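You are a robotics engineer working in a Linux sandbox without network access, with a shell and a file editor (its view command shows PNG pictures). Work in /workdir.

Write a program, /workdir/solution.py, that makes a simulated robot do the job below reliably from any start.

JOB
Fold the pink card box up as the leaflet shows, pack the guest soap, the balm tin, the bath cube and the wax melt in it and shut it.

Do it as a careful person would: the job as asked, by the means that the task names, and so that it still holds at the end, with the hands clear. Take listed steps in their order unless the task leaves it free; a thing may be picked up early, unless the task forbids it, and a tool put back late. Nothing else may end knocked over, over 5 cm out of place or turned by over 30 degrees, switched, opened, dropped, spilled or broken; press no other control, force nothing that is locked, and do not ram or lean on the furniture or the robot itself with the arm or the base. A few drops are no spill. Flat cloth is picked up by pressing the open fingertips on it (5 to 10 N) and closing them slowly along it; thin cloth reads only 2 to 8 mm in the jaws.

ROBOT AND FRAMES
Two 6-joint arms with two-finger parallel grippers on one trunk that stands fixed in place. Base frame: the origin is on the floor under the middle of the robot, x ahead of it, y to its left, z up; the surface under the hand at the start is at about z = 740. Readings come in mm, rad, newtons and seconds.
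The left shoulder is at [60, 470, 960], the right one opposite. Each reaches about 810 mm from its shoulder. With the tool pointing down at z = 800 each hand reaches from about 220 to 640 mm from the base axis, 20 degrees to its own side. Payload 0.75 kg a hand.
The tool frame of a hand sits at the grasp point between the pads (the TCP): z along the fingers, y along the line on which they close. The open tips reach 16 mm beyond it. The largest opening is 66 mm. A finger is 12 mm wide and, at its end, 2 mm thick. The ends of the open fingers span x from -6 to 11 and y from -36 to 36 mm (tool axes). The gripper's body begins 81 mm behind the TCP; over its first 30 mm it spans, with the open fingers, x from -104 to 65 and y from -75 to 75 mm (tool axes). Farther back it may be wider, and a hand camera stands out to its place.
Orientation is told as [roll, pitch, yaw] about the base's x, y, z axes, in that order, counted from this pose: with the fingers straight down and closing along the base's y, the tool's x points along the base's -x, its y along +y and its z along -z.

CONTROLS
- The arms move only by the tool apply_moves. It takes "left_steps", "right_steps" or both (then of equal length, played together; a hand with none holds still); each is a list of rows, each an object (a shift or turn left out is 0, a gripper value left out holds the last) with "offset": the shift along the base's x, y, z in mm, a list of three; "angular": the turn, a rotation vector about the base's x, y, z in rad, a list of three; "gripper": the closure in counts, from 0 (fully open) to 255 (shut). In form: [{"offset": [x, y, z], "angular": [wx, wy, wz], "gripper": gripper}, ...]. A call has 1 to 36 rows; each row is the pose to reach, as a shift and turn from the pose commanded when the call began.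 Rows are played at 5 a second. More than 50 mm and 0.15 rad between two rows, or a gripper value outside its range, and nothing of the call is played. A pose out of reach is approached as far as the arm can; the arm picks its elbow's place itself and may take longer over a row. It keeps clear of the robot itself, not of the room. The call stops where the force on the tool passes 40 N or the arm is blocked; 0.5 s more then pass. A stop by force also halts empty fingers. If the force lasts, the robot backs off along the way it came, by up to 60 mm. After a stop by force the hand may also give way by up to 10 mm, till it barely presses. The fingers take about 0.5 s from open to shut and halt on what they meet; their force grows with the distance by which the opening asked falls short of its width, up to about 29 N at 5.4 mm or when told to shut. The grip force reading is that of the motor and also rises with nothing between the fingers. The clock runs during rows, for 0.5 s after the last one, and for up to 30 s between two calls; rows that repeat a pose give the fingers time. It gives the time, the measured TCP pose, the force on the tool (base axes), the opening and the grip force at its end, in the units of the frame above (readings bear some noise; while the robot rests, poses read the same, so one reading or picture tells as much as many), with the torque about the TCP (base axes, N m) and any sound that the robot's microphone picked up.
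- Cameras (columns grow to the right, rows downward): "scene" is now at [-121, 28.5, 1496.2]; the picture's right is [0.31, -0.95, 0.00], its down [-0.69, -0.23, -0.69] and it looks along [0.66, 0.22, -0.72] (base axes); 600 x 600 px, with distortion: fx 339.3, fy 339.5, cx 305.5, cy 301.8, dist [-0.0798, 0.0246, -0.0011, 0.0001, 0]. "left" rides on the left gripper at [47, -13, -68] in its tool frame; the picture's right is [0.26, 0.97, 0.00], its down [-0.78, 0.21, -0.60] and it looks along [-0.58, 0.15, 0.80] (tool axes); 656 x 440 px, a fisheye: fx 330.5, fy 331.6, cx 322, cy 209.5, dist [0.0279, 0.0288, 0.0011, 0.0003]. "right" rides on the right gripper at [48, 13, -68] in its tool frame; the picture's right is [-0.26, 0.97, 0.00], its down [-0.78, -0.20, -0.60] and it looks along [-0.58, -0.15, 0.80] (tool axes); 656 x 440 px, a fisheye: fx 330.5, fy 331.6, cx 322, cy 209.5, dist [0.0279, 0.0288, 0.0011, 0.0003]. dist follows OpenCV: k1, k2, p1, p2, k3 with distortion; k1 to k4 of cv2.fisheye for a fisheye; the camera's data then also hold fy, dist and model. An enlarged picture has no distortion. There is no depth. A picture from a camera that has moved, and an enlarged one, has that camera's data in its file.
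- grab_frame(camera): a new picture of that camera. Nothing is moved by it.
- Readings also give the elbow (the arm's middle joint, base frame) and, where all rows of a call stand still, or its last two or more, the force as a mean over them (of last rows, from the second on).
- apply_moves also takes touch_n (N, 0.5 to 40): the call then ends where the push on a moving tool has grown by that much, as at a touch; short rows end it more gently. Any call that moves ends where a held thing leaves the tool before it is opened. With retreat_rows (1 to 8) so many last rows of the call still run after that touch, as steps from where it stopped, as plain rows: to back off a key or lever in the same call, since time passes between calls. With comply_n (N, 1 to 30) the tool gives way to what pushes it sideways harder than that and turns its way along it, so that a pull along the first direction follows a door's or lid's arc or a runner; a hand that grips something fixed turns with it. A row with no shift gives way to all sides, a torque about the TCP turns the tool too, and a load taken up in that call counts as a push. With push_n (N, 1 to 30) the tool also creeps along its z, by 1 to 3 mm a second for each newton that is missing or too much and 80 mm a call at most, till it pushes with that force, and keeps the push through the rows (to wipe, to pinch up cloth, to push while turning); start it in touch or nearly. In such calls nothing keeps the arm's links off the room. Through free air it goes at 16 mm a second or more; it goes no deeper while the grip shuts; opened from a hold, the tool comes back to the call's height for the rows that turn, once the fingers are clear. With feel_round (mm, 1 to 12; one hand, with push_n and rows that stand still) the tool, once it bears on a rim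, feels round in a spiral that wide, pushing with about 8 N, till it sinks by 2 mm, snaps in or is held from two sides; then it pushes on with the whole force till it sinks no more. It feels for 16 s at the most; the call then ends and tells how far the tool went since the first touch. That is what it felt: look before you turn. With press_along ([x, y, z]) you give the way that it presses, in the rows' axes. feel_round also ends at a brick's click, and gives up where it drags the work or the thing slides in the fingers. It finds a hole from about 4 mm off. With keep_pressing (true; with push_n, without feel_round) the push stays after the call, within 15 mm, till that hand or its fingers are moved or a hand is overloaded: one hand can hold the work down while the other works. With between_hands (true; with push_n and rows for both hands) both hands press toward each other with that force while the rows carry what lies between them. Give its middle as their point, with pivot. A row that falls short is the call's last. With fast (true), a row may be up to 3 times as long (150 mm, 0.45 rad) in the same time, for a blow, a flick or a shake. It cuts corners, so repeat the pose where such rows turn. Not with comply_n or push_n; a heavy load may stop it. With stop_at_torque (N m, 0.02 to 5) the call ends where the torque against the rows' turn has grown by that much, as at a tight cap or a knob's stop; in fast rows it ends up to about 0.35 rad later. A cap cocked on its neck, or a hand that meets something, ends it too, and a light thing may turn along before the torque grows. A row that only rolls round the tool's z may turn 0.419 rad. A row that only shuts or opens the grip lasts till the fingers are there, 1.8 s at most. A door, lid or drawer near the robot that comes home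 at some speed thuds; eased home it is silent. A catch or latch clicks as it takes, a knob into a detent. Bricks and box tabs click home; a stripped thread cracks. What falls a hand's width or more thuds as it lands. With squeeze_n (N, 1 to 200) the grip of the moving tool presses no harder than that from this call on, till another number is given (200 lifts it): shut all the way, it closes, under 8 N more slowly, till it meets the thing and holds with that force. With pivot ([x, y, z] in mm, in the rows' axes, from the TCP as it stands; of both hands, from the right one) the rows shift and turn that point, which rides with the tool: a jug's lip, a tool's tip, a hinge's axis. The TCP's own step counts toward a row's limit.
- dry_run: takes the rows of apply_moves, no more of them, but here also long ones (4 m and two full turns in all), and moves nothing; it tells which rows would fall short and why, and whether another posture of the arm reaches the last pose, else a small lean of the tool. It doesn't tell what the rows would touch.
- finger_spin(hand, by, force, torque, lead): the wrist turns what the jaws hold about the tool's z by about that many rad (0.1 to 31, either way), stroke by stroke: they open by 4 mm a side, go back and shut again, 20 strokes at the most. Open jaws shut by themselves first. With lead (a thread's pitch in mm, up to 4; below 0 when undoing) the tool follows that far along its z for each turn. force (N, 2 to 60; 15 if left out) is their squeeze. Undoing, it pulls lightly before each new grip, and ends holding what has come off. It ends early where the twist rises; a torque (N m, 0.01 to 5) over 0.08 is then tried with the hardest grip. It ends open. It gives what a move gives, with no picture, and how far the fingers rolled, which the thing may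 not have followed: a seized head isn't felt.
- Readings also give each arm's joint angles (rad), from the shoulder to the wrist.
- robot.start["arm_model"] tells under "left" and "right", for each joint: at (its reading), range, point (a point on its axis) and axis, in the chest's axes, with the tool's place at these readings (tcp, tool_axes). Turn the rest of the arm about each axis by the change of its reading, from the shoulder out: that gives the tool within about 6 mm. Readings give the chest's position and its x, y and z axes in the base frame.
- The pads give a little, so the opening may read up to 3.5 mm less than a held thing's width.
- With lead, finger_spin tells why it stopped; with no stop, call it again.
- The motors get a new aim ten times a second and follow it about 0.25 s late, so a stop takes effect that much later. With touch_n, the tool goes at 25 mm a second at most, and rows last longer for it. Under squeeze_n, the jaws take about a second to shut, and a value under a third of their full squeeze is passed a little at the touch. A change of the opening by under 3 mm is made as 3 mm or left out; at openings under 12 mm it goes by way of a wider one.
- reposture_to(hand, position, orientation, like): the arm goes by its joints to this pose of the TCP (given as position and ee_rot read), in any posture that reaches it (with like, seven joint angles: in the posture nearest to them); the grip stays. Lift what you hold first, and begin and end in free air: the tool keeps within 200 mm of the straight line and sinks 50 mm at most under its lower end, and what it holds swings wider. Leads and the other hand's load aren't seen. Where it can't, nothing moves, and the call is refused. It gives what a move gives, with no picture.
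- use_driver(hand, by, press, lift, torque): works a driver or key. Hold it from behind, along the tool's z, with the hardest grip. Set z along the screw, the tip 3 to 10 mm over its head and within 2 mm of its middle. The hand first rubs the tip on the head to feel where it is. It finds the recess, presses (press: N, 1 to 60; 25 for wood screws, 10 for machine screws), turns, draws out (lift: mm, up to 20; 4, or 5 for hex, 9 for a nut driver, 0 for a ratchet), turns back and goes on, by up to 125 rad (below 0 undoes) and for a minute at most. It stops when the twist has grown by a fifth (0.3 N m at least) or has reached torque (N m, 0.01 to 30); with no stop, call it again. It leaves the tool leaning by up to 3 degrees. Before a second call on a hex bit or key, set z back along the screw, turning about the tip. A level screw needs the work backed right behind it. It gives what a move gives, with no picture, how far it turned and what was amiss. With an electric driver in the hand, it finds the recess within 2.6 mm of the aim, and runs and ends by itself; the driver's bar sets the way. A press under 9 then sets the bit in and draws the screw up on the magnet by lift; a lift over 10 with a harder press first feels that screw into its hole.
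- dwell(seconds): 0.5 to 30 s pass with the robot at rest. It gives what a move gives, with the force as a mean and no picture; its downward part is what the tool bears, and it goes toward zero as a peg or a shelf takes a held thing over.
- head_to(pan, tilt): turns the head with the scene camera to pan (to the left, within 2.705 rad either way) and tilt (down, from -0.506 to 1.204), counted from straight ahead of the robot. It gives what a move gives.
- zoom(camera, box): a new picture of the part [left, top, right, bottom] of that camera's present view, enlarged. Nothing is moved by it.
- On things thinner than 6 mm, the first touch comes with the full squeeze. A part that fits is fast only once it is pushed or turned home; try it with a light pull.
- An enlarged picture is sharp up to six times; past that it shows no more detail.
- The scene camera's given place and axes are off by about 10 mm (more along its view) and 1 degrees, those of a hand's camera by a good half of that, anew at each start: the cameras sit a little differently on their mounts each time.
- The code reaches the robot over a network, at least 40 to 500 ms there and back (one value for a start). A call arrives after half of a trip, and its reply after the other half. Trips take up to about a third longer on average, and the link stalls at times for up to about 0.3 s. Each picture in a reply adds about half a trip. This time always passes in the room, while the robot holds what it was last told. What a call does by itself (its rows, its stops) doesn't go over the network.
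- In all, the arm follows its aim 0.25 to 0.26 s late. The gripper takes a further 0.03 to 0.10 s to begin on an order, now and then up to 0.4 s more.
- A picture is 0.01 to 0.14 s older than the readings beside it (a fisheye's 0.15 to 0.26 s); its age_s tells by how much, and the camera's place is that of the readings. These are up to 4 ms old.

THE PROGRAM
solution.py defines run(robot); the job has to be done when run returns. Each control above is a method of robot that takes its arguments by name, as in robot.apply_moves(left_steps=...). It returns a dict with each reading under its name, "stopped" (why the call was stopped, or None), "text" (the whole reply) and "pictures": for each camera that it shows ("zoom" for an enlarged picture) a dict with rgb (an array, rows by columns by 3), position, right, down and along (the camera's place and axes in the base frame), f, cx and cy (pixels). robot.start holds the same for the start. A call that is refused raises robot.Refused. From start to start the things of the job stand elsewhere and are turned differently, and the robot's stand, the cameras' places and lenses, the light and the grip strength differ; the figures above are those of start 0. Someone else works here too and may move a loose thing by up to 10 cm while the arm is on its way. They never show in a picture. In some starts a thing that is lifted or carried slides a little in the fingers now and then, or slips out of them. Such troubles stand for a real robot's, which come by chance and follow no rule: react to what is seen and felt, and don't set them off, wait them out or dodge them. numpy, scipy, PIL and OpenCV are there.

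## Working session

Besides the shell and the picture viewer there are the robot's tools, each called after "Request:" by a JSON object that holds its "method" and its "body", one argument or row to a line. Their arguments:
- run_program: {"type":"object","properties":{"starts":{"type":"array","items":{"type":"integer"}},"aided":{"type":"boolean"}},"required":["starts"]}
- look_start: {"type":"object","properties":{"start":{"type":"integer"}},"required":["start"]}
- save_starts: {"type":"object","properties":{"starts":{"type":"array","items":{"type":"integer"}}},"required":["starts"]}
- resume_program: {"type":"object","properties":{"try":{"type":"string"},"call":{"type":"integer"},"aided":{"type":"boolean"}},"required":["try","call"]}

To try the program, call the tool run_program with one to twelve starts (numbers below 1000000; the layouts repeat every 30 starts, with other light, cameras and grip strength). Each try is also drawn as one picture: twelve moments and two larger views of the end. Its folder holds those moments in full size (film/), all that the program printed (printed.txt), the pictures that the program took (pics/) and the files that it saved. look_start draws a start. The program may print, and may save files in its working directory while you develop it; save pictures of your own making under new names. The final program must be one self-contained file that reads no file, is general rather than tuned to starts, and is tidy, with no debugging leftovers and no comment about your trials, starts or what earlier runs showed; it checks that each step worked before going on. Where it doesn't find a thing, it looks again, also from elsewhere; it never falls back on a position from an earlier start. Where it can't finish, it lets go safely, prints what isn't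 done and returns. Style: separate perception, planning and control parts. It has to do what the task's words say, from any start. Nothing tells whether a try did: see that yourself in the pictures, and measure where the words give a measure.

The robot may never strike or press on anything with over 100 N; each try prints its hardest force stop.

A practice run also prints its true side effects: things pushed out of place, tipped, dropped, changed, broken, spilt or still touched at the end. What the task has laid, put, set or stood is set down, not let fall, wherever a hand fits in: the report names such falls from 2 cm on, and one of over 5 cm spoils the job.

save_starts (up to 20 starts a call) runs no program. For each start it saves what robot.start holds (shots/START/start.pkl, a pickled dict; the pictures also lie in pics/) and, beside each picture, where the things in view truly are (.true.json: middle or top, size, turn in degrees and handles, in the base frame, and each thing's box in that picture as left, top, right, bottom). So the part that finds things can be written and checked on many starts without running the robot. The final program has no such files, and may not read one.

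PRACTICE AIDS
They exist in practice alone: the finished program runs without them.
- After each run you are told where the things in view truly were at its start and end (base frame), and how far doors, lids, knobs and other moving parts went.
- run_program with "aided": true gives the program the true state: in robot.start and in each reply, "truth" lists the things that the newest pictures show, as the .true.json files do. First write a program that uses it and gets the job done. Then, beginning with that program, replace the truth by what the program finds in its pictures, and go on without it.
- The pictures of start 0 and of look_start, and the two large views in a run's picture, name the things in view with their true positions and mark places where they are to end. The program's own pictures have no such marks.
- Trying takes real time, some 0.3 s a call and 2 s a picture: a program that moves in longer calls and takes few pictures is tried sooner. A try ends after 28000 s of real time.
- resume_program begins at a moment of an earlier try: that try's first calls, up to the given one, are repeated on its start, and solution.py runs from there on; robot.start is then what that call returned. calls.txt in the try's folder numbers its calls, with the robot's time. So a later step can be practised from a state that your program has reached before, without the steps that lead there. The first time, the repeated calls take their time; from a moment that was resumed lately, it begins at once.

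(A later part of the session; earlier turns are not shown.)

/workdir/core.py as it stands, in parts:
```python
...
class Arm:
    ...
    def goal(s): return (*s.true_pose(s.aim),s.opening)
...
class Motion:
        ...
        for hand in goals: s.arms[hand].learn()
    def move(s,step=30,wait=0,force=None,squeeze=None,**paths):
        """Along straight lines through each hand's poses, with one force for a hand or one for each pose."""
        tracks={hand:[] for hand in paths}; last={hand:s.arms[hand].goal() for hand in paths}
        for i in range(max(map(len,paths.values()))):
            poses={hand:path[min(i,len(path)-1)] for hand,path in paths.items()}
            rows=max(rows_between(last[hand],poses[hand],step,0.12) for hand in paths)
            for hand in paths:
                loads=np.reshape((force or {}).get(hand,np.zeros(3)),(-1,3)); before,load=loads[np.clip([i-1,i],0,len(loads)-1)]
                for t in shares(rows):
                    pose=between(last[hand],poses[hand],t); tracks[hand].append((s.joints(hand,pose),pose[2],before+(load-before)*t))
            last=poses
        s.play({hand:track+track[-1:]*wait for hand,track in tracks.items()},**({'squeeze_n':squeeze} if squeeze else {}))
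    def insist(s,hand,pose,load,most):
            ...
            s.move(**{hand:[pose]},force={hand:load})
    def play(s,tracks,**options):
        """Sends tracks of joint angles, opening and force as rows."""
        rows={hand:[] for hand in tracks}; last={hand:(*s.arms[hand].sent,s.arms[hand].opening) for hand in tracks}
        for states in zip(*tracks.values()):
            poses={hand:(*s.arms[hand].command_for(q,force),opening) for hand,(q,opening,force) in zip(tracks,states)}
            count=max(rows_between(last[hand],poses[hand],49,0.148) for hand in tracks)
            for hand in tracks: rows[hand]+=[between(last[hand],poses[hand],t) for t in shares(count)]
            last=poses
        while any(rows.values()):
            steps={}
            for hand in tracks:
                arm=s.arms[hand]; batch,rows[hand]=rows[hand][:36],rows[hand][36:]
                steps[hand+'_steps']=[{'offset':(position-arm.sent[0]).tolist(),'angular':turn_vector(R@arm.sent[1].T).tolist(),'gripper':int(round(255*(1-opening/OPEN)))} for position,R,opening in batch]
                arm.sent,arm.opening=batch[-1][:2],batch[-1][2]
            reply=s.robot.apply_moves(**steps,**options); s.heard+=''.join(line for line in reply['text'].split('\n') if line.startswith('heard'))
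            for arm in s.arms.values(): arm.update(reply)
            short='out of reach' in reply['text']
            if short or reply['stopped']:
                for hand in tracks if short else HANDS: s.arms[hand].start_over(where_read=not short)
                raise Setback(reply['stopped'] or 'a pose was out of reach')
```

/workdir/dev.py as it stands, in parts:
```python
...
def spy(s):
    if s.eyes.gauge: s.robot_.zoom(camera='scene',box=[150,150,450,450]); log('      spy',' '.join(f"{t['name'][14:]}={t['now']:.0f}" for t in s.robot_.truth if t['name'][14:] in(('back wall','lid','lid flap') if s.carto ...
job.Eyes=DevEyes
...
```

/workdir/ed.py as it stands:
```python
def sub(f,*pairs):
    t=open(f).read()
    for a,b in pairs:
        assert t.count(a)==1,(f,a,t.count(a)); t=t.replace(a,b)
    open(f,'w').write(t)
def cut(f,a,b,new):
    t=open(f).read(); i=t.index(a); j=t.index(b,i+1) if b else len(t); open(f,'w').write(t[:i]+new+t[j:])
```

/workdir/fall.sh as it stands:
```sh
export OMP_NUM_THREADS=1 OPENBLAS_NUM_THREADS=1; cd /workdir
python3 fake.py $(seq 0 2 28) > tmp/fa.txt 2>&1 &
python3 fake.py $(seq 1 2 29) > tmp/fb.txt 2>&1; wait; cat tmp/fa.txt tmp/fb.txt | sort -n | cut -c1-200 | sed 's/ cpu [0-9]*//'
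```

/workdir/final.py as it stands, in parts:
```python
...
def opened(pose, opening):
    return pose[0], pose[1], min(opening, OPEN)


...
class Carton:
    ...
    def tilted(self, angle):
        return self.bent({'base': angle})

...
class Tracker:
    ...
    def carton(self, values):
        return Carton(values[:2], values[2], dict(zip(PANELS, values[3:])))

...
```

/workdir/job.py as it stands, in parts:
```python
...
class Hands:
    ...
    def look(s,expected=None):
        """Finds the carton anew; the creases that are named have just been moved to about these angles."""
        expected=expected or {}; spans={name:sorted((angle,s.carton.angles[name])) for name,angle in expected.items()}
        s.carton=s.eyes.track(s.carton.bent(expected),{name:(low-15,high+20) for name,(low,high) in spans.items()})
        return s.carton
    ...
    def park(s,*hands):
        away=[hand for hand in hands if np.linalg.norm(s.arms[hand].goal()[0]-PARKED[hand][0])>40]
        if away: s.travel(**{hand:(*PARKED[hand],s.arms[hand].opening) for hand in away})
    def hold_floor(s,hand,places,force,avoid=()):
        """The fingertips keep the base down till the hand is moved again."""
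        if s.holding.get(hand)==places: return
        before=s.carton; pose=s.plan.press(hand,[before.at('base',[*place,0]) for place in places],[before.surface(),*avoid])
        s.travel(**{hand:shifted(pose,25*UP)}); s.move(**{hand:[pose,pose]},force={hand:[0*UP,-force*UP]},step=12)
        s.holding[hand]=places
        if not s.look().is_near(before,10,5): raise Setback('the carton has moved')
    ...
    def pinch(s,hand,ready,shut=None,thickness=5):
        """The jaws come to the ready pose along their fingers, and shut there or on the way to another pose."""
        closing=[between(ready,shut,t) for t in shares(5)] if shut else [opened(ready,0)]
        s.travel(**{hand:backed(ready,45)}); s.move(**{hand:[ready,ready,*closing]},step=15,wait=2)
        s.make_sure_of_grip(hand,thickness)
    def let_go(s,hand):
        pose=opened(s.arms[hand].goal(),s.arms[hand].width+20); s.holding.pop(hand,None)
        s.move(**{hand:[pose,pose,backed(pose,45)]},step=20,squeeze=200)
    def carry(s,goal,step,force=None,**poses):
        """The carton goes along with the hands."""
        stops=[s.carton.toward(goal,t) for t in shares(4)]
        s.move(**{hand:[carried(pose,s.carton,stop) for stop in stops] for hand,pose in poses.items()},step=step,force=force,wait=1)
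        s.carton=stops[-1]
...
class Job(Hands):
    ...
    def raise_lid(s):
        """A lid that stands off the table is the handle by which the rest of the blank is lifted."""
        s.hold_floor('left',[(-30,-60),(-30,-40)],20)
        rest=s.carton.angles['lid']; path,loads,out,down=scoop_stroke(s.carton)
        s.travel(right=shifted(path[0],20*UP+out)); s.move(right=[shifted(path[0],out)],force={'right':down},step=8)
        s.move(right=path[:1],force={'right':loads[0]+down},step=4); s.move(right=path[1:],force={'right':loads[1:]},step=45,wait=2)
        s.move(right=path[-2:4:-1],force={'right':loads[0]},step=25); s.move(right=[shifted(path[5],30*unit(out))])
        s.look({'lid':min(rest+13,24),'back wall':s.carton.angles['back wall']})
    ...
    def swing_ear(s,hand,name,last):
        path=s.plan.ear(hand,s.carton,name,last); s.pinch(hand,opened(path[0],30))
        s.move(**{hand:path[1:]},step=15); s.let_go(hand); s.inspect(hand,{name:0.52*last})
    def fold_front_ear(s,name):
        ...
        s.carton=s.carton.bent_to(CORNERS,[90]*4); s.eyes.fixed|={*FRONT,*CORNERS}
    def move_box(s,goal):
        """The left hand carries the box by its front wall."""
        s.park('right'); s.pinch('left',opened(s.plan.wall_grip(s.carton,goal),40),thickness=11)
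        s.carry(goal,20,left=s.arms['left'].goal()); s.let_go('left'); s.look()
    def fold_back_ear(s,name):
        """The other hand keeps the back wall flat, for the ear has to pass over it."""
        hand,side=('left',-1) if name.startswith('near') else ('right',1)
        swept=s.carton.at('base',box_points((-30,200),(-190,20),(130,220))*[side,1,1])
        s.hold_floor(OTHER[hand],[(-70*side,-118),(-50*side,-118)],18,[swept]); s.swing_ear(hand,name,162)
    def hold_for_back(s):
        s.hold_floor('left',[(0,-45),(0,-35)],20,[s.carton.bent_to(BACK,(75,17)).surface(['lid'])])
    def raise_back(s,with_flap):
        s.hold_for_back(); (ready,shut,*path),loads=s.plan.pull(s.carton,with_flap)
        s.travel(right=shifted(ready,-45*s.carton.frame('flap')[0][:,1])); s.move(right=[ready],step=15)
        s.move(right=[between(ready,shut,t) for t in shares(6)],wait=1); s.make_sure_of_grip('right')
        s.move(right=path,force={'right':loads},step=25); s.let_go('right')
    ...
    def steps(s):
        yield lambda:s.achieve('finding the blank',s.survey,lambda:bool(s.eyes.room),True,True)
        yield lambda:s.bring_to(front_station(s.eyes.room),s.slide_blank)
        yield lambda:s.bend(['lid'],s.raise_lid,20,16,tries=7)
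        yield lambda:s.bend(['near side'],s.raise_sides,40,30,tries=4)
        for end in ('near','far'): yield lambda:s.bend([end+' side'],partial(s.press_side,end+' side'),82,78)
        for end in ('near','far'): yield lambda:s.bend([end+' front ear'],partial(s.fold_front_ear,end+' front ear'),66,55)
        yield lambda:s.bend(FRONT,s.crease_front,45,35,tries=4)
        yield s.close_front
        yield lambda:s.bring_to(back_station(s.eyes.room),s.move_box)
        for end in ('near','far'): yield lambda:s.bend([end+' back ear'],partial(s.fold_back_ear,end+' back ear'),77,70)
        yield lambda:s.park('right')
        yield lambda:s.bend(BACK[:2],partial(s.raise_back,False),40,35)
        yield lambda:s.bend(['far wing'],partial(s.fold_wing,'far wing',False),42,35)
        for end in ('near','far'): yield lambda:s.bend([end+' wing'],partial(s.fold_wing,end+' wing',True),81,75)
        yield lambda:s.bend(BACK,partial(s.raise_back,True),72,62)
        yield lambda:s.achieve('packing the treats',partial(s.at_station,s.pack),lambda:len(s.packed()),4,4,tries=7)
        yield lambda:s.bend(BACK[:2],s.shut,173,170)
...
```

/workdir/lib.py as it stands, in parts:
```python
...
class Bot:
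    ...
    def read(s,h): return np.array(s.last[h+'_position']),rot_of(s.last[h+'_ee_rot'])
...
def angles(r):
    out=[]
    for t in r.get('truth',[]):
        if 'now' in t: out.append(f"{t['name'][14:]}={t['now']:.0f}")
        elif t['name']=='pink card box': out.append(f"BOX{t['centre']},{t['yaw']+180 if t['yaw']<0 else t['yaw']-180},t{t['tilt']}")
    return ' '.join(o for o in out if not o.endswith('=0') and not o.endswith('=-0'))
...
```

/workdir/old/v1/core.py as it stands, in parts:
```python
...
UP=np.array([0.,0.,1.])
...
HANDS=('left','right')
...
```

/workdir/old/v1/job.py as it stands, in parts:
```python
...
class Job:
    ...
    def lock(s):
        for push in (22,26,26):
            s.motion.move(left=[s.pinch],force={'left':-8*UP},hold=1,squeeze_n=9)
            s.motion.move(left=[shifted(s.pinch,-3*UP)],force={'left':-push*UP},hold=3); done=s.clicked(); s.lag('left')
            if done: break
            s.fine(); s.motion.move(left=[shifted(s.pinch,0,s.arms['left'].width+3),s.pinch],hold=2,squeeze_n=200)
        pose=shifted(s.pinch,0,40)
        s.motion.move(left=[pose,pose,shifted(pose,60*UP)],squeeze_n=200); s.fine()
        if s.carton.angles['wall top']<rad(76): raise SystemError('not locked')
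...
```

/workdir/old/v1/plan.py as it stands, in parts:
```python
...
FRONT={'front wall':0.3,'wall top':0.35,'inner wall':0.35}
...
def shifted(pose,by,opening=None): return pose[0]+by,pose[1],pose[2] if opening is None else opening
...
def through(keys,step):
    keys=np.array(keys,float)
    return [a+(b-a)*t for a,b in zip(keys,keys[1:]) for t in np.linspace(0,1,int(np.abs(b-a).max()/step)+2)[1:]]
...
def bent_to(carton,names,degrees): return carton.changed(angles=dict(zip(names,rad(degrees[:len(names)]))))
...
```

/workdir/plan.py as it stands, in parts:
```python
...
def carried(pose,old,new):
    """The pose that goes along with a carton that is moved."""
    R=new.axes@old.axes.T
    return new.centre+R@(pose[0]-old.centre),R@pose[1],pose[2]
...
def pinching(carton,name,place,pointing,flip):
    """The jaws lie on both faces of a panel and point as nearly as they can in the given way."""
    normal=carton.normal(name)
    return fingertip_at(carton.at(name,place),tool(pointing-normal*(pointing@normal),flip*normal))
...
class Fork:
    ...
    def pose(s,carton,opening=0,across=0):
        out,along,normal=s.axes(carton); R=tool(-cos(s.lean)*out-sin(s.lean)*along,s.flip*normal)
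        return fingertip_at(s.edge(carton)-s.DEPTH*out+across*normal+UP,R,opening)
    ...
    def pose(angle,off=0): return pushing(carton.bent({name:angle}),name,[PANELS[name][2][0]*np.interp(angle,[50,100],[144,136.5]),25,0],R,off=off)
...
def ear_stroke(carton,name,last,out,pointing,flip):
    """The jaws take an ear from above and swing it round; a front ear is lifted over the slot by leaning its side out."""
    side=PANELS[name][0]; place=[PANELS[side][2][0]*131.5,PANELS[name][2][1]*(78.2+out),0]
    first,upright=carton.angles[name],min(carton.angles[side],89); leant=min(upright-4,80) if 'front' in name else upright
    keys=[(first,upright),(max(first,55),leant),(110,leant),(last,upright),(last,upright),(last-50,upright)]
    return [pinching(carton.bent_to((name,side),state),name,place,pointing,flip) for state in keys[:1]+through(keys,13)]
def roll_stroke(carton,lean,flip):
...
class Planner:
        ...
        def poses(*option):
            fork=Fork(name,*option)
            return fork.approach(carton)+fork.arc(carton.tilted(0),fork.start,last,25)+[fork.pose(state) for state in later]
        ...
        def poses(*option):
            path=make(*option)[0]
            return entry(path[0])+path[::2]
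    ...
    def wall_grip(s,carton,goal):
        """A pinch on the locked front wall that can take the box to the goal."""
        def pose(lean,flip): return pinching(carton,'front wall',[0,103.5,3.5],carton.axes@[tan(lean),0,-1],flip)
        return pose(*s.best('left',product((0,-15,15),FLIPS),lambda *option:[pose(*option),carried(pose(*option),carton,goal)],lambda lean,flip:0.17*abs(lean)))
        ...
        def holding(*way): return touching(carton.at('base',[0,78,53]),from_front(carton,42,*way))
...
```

View /workdir/tmp/a.png

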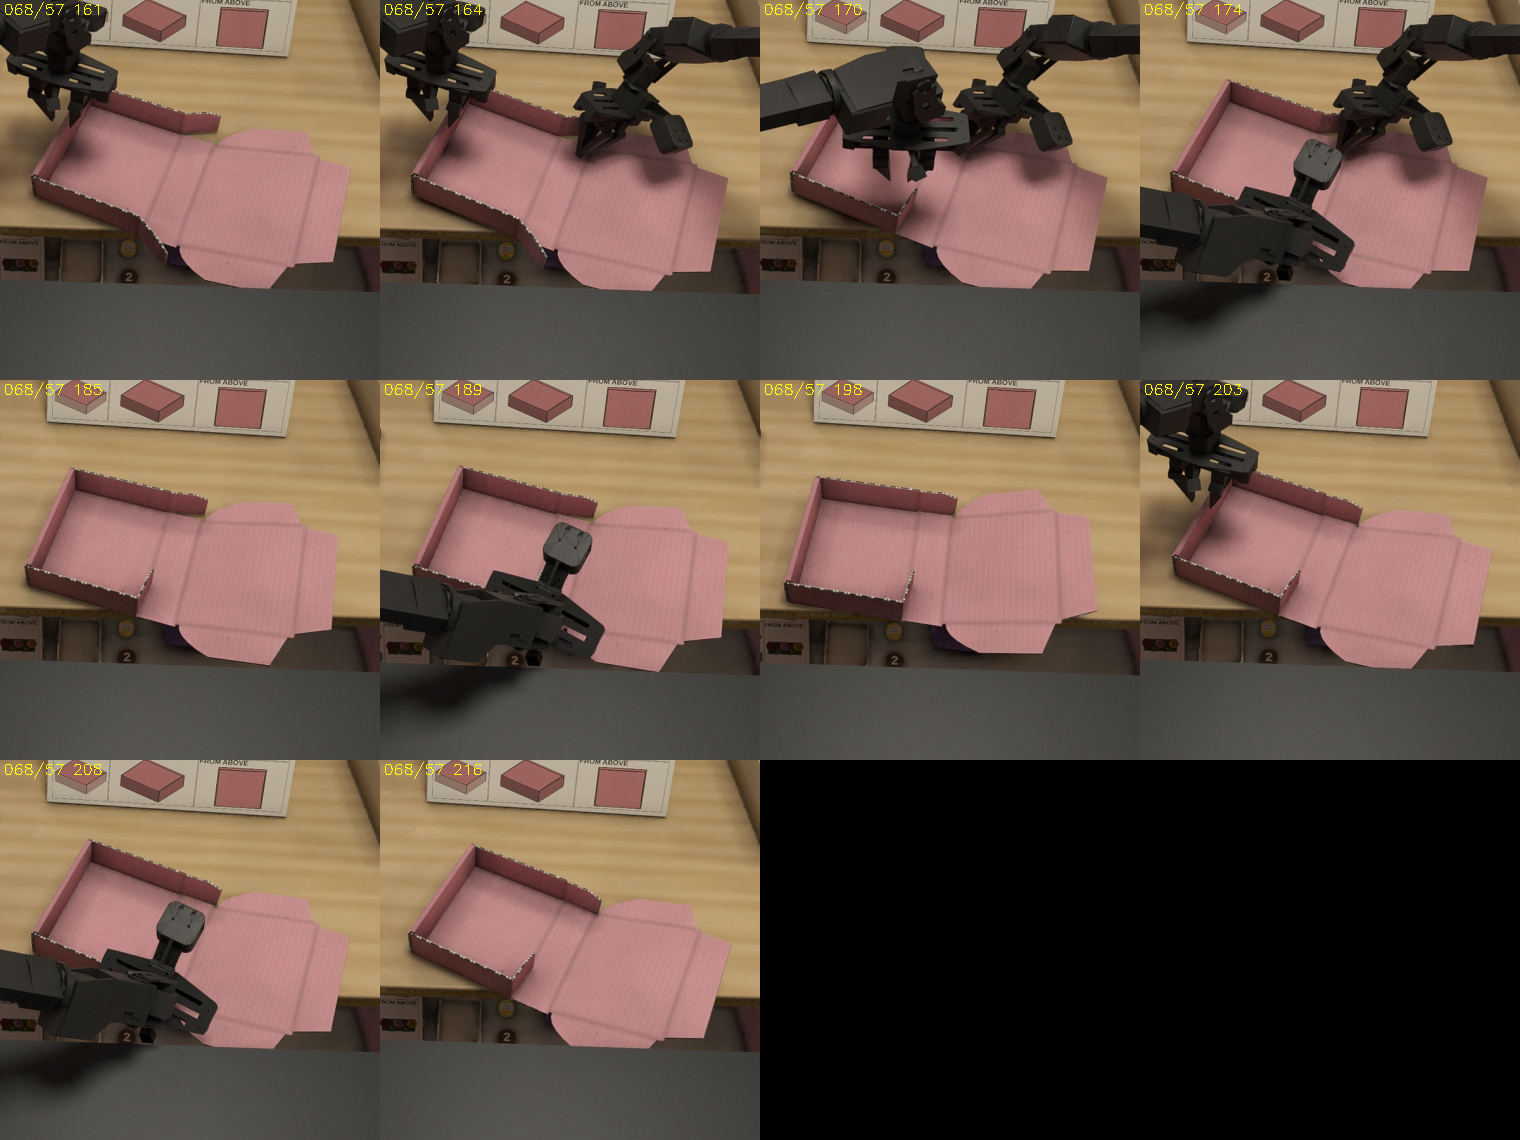

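```bash
cd /workdir
python3 - <<'E'
from ed import *
cut('job.py',"    def move_box(s,goal):","    def hold_for_back",'''    def move_box(s,goal):
        """The left hand takes the box by its front wall, sets it at the goal and keeps hold of it."""
        if s.holding.get('left')!='front wall':
            s.park('right'); s.pinch('left',opened(s.plan.wall_grip(s.carton,goal),40),thickness=11); s.holding['left']='front wall'
        s.carry(goal,20,left=s.arms['left'].goal()); s.look()
    def droop_back_wall(s):
        """Lifts the front while the back wall is held down, or the back ears would catch on the lid's corners."""
        if s.holding.get('left')!='front wall': s.move_box(s.carton)
        s.hold_floor('right',[(40,-122)],22); grip=s.arms['left'].goal()
        lifted=shifted(carried(grip,s.carton,s.carton.tilted(13)),-11*UP)
        s.move(left=[lifted],force={'left':4*UP},step=12,wait=1); spy(s); s.move(left=[grip,grip],force={'left':[0*UP,-8*UP]},step=12)
    def fold_back_ear(s,name):
        if s.holding.get('left')!='front wall' or s.carton.angles['near back ear']<20: s.droop_back_wall()
        s.swing_ear('right',name,162)
''')
sub('job.py',("        yield lambda:s.park('right')\n","        yield lambda:(s.let_go('left'),s.park('right'))\n"),
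("s.move(**{hand:path[1:]},step=15); s.let_go(hand)","s.move(**{hand:path[1:-5]},step=15,stop_at_torque=0.9); s.move(**{hand:path[-5:]},step=15); s.let_go(hand)"),
("s.hold_floor('left',[(-30,-60),(-30,-40)],20)","s.hold_floor('left',[(-50,-108),(-50,-95),(-30,-60),(-30,-40)],20)"))
t=open('job.py').read().replace('squeeze=','squeeze_n='); open('job.py','w').write(t)
sub('core.py',("def move(s,step=30,wait=0,force=None,squeeze=None,**paths):","def move(s,step=30,wait=0,force=None,**options):"),
('''or one for each pose."""
''','''or one for each pose."""
        paths={hand:options.pop(hand) for hand in HANDS if hand in options}
'''),(",**({'squeeze_n':squeeze} if squeeze else {}))",",**options)"))
sub('plan.py',("    return [pinching(carton.bent_to((name,side),state),name,place,pointing,flip) for state in keys[:1]+through(keys,13)]",
"    poses=[pinching(carton.bent_to((name,side),state),name,place,pointing,flip) for state in keys[:1]+through(keys,13)]\n    return poses[:1]+[shifted(pose,2*UP) for pose in poses[1:]]"))
sub('dev.py',("if s.carton.angles['near back ear']>30 else FRONT","if s.carton.angles['front wall']>80 else FRONT"))
E
M=11 bash fall.sh | sed 's/T [0-9.]* //; s/ | 16r:8//; s/9l:9//' | tr '\n' ';'; for n in 0 1 12 20; do grep -A1 "^== 2" tmp/f$n/log.txt | tail -1; done
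```

```text
0 16r:8;1  | 19l:7;2 16r:8 | 19l:4;3 ;4 ;5 16r:8;6 16r:8;7 ;8 1:left no room | 1:UNFINISHED moving the carton into reach;9 16r:8;10 16r:8;11 ;12 6l:5 |  | 19l:4;13 16r:8;14 ;15  | 19l:5;16 ;17 ;18 16r:8;19 16r:8;20 ;21 16r:8;22 16r:8;23 ;24 16r:8;25 ;26 16r:8;27 16r:8;28 16r:8;29 9l:10;== 21 call 206 t 560.0
== 21 call 204 t 555.2
== 21 call 200 t 533.4
== 21 call 202 t 540.6
```

```bash
cd /workdir && ls && cat sel.sh && cat solution.py && wc -l *.py
```

```text
__pycache__
build.py
calib.py
calib2.py
calib3.py
cam.py
carton.py
clear.py
core.py
core_old.py
dev.py
ed.py
ex1.py
exp.py
exs.py
fake.py
fall.sh
final.py
fr.py
fr2.py
geo.py
hinge.py
job.py
l.sh
lib.py
lk.py
mont.py
old
pics
plan.py
runs
sel.sh
shots
solution.py
start0
tmp
tracker.py
tt.py
vision.py
# sel.sh first last src truth spying
echo "import sys; sys.path.insert(0,'/workdir'); import dev
def run(robot): dev.run(robot,first=${1:-0},last=${2:-99},src=${3:-None},truth=${4:-False},spying=${5:-False})" > /workdir/solution.py
import sys; sys.path.insert(0,'/workdir'); import dev
def run(robot): dev.run(robot,first=0,last=99,src={57:('067',10),31:('067',6)},truth=False,spying=False)
   109 build.py
    59 calib.py
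    33 calib2.py
    18 calib3.py
    20 cam.py
    86 carton.py
    26 clear.py
   141 core.py
   135 core_old.py
    85 dev.py
     7 ed.py
    20 ex1.py
    30 exp.py
    18 exs.py
    47 fake.py
  2362 final.py
    17 fr.py
    13 fr2.py
    56 geo.py
    16 hinge.py
   303 job.py
    92 lib.py
    34 lk.py
    15 mont.py
   292 plan.py
     2 solution.py
    85 tracker.py
    13 tt.py
   242 vision.py
  4376 total
```

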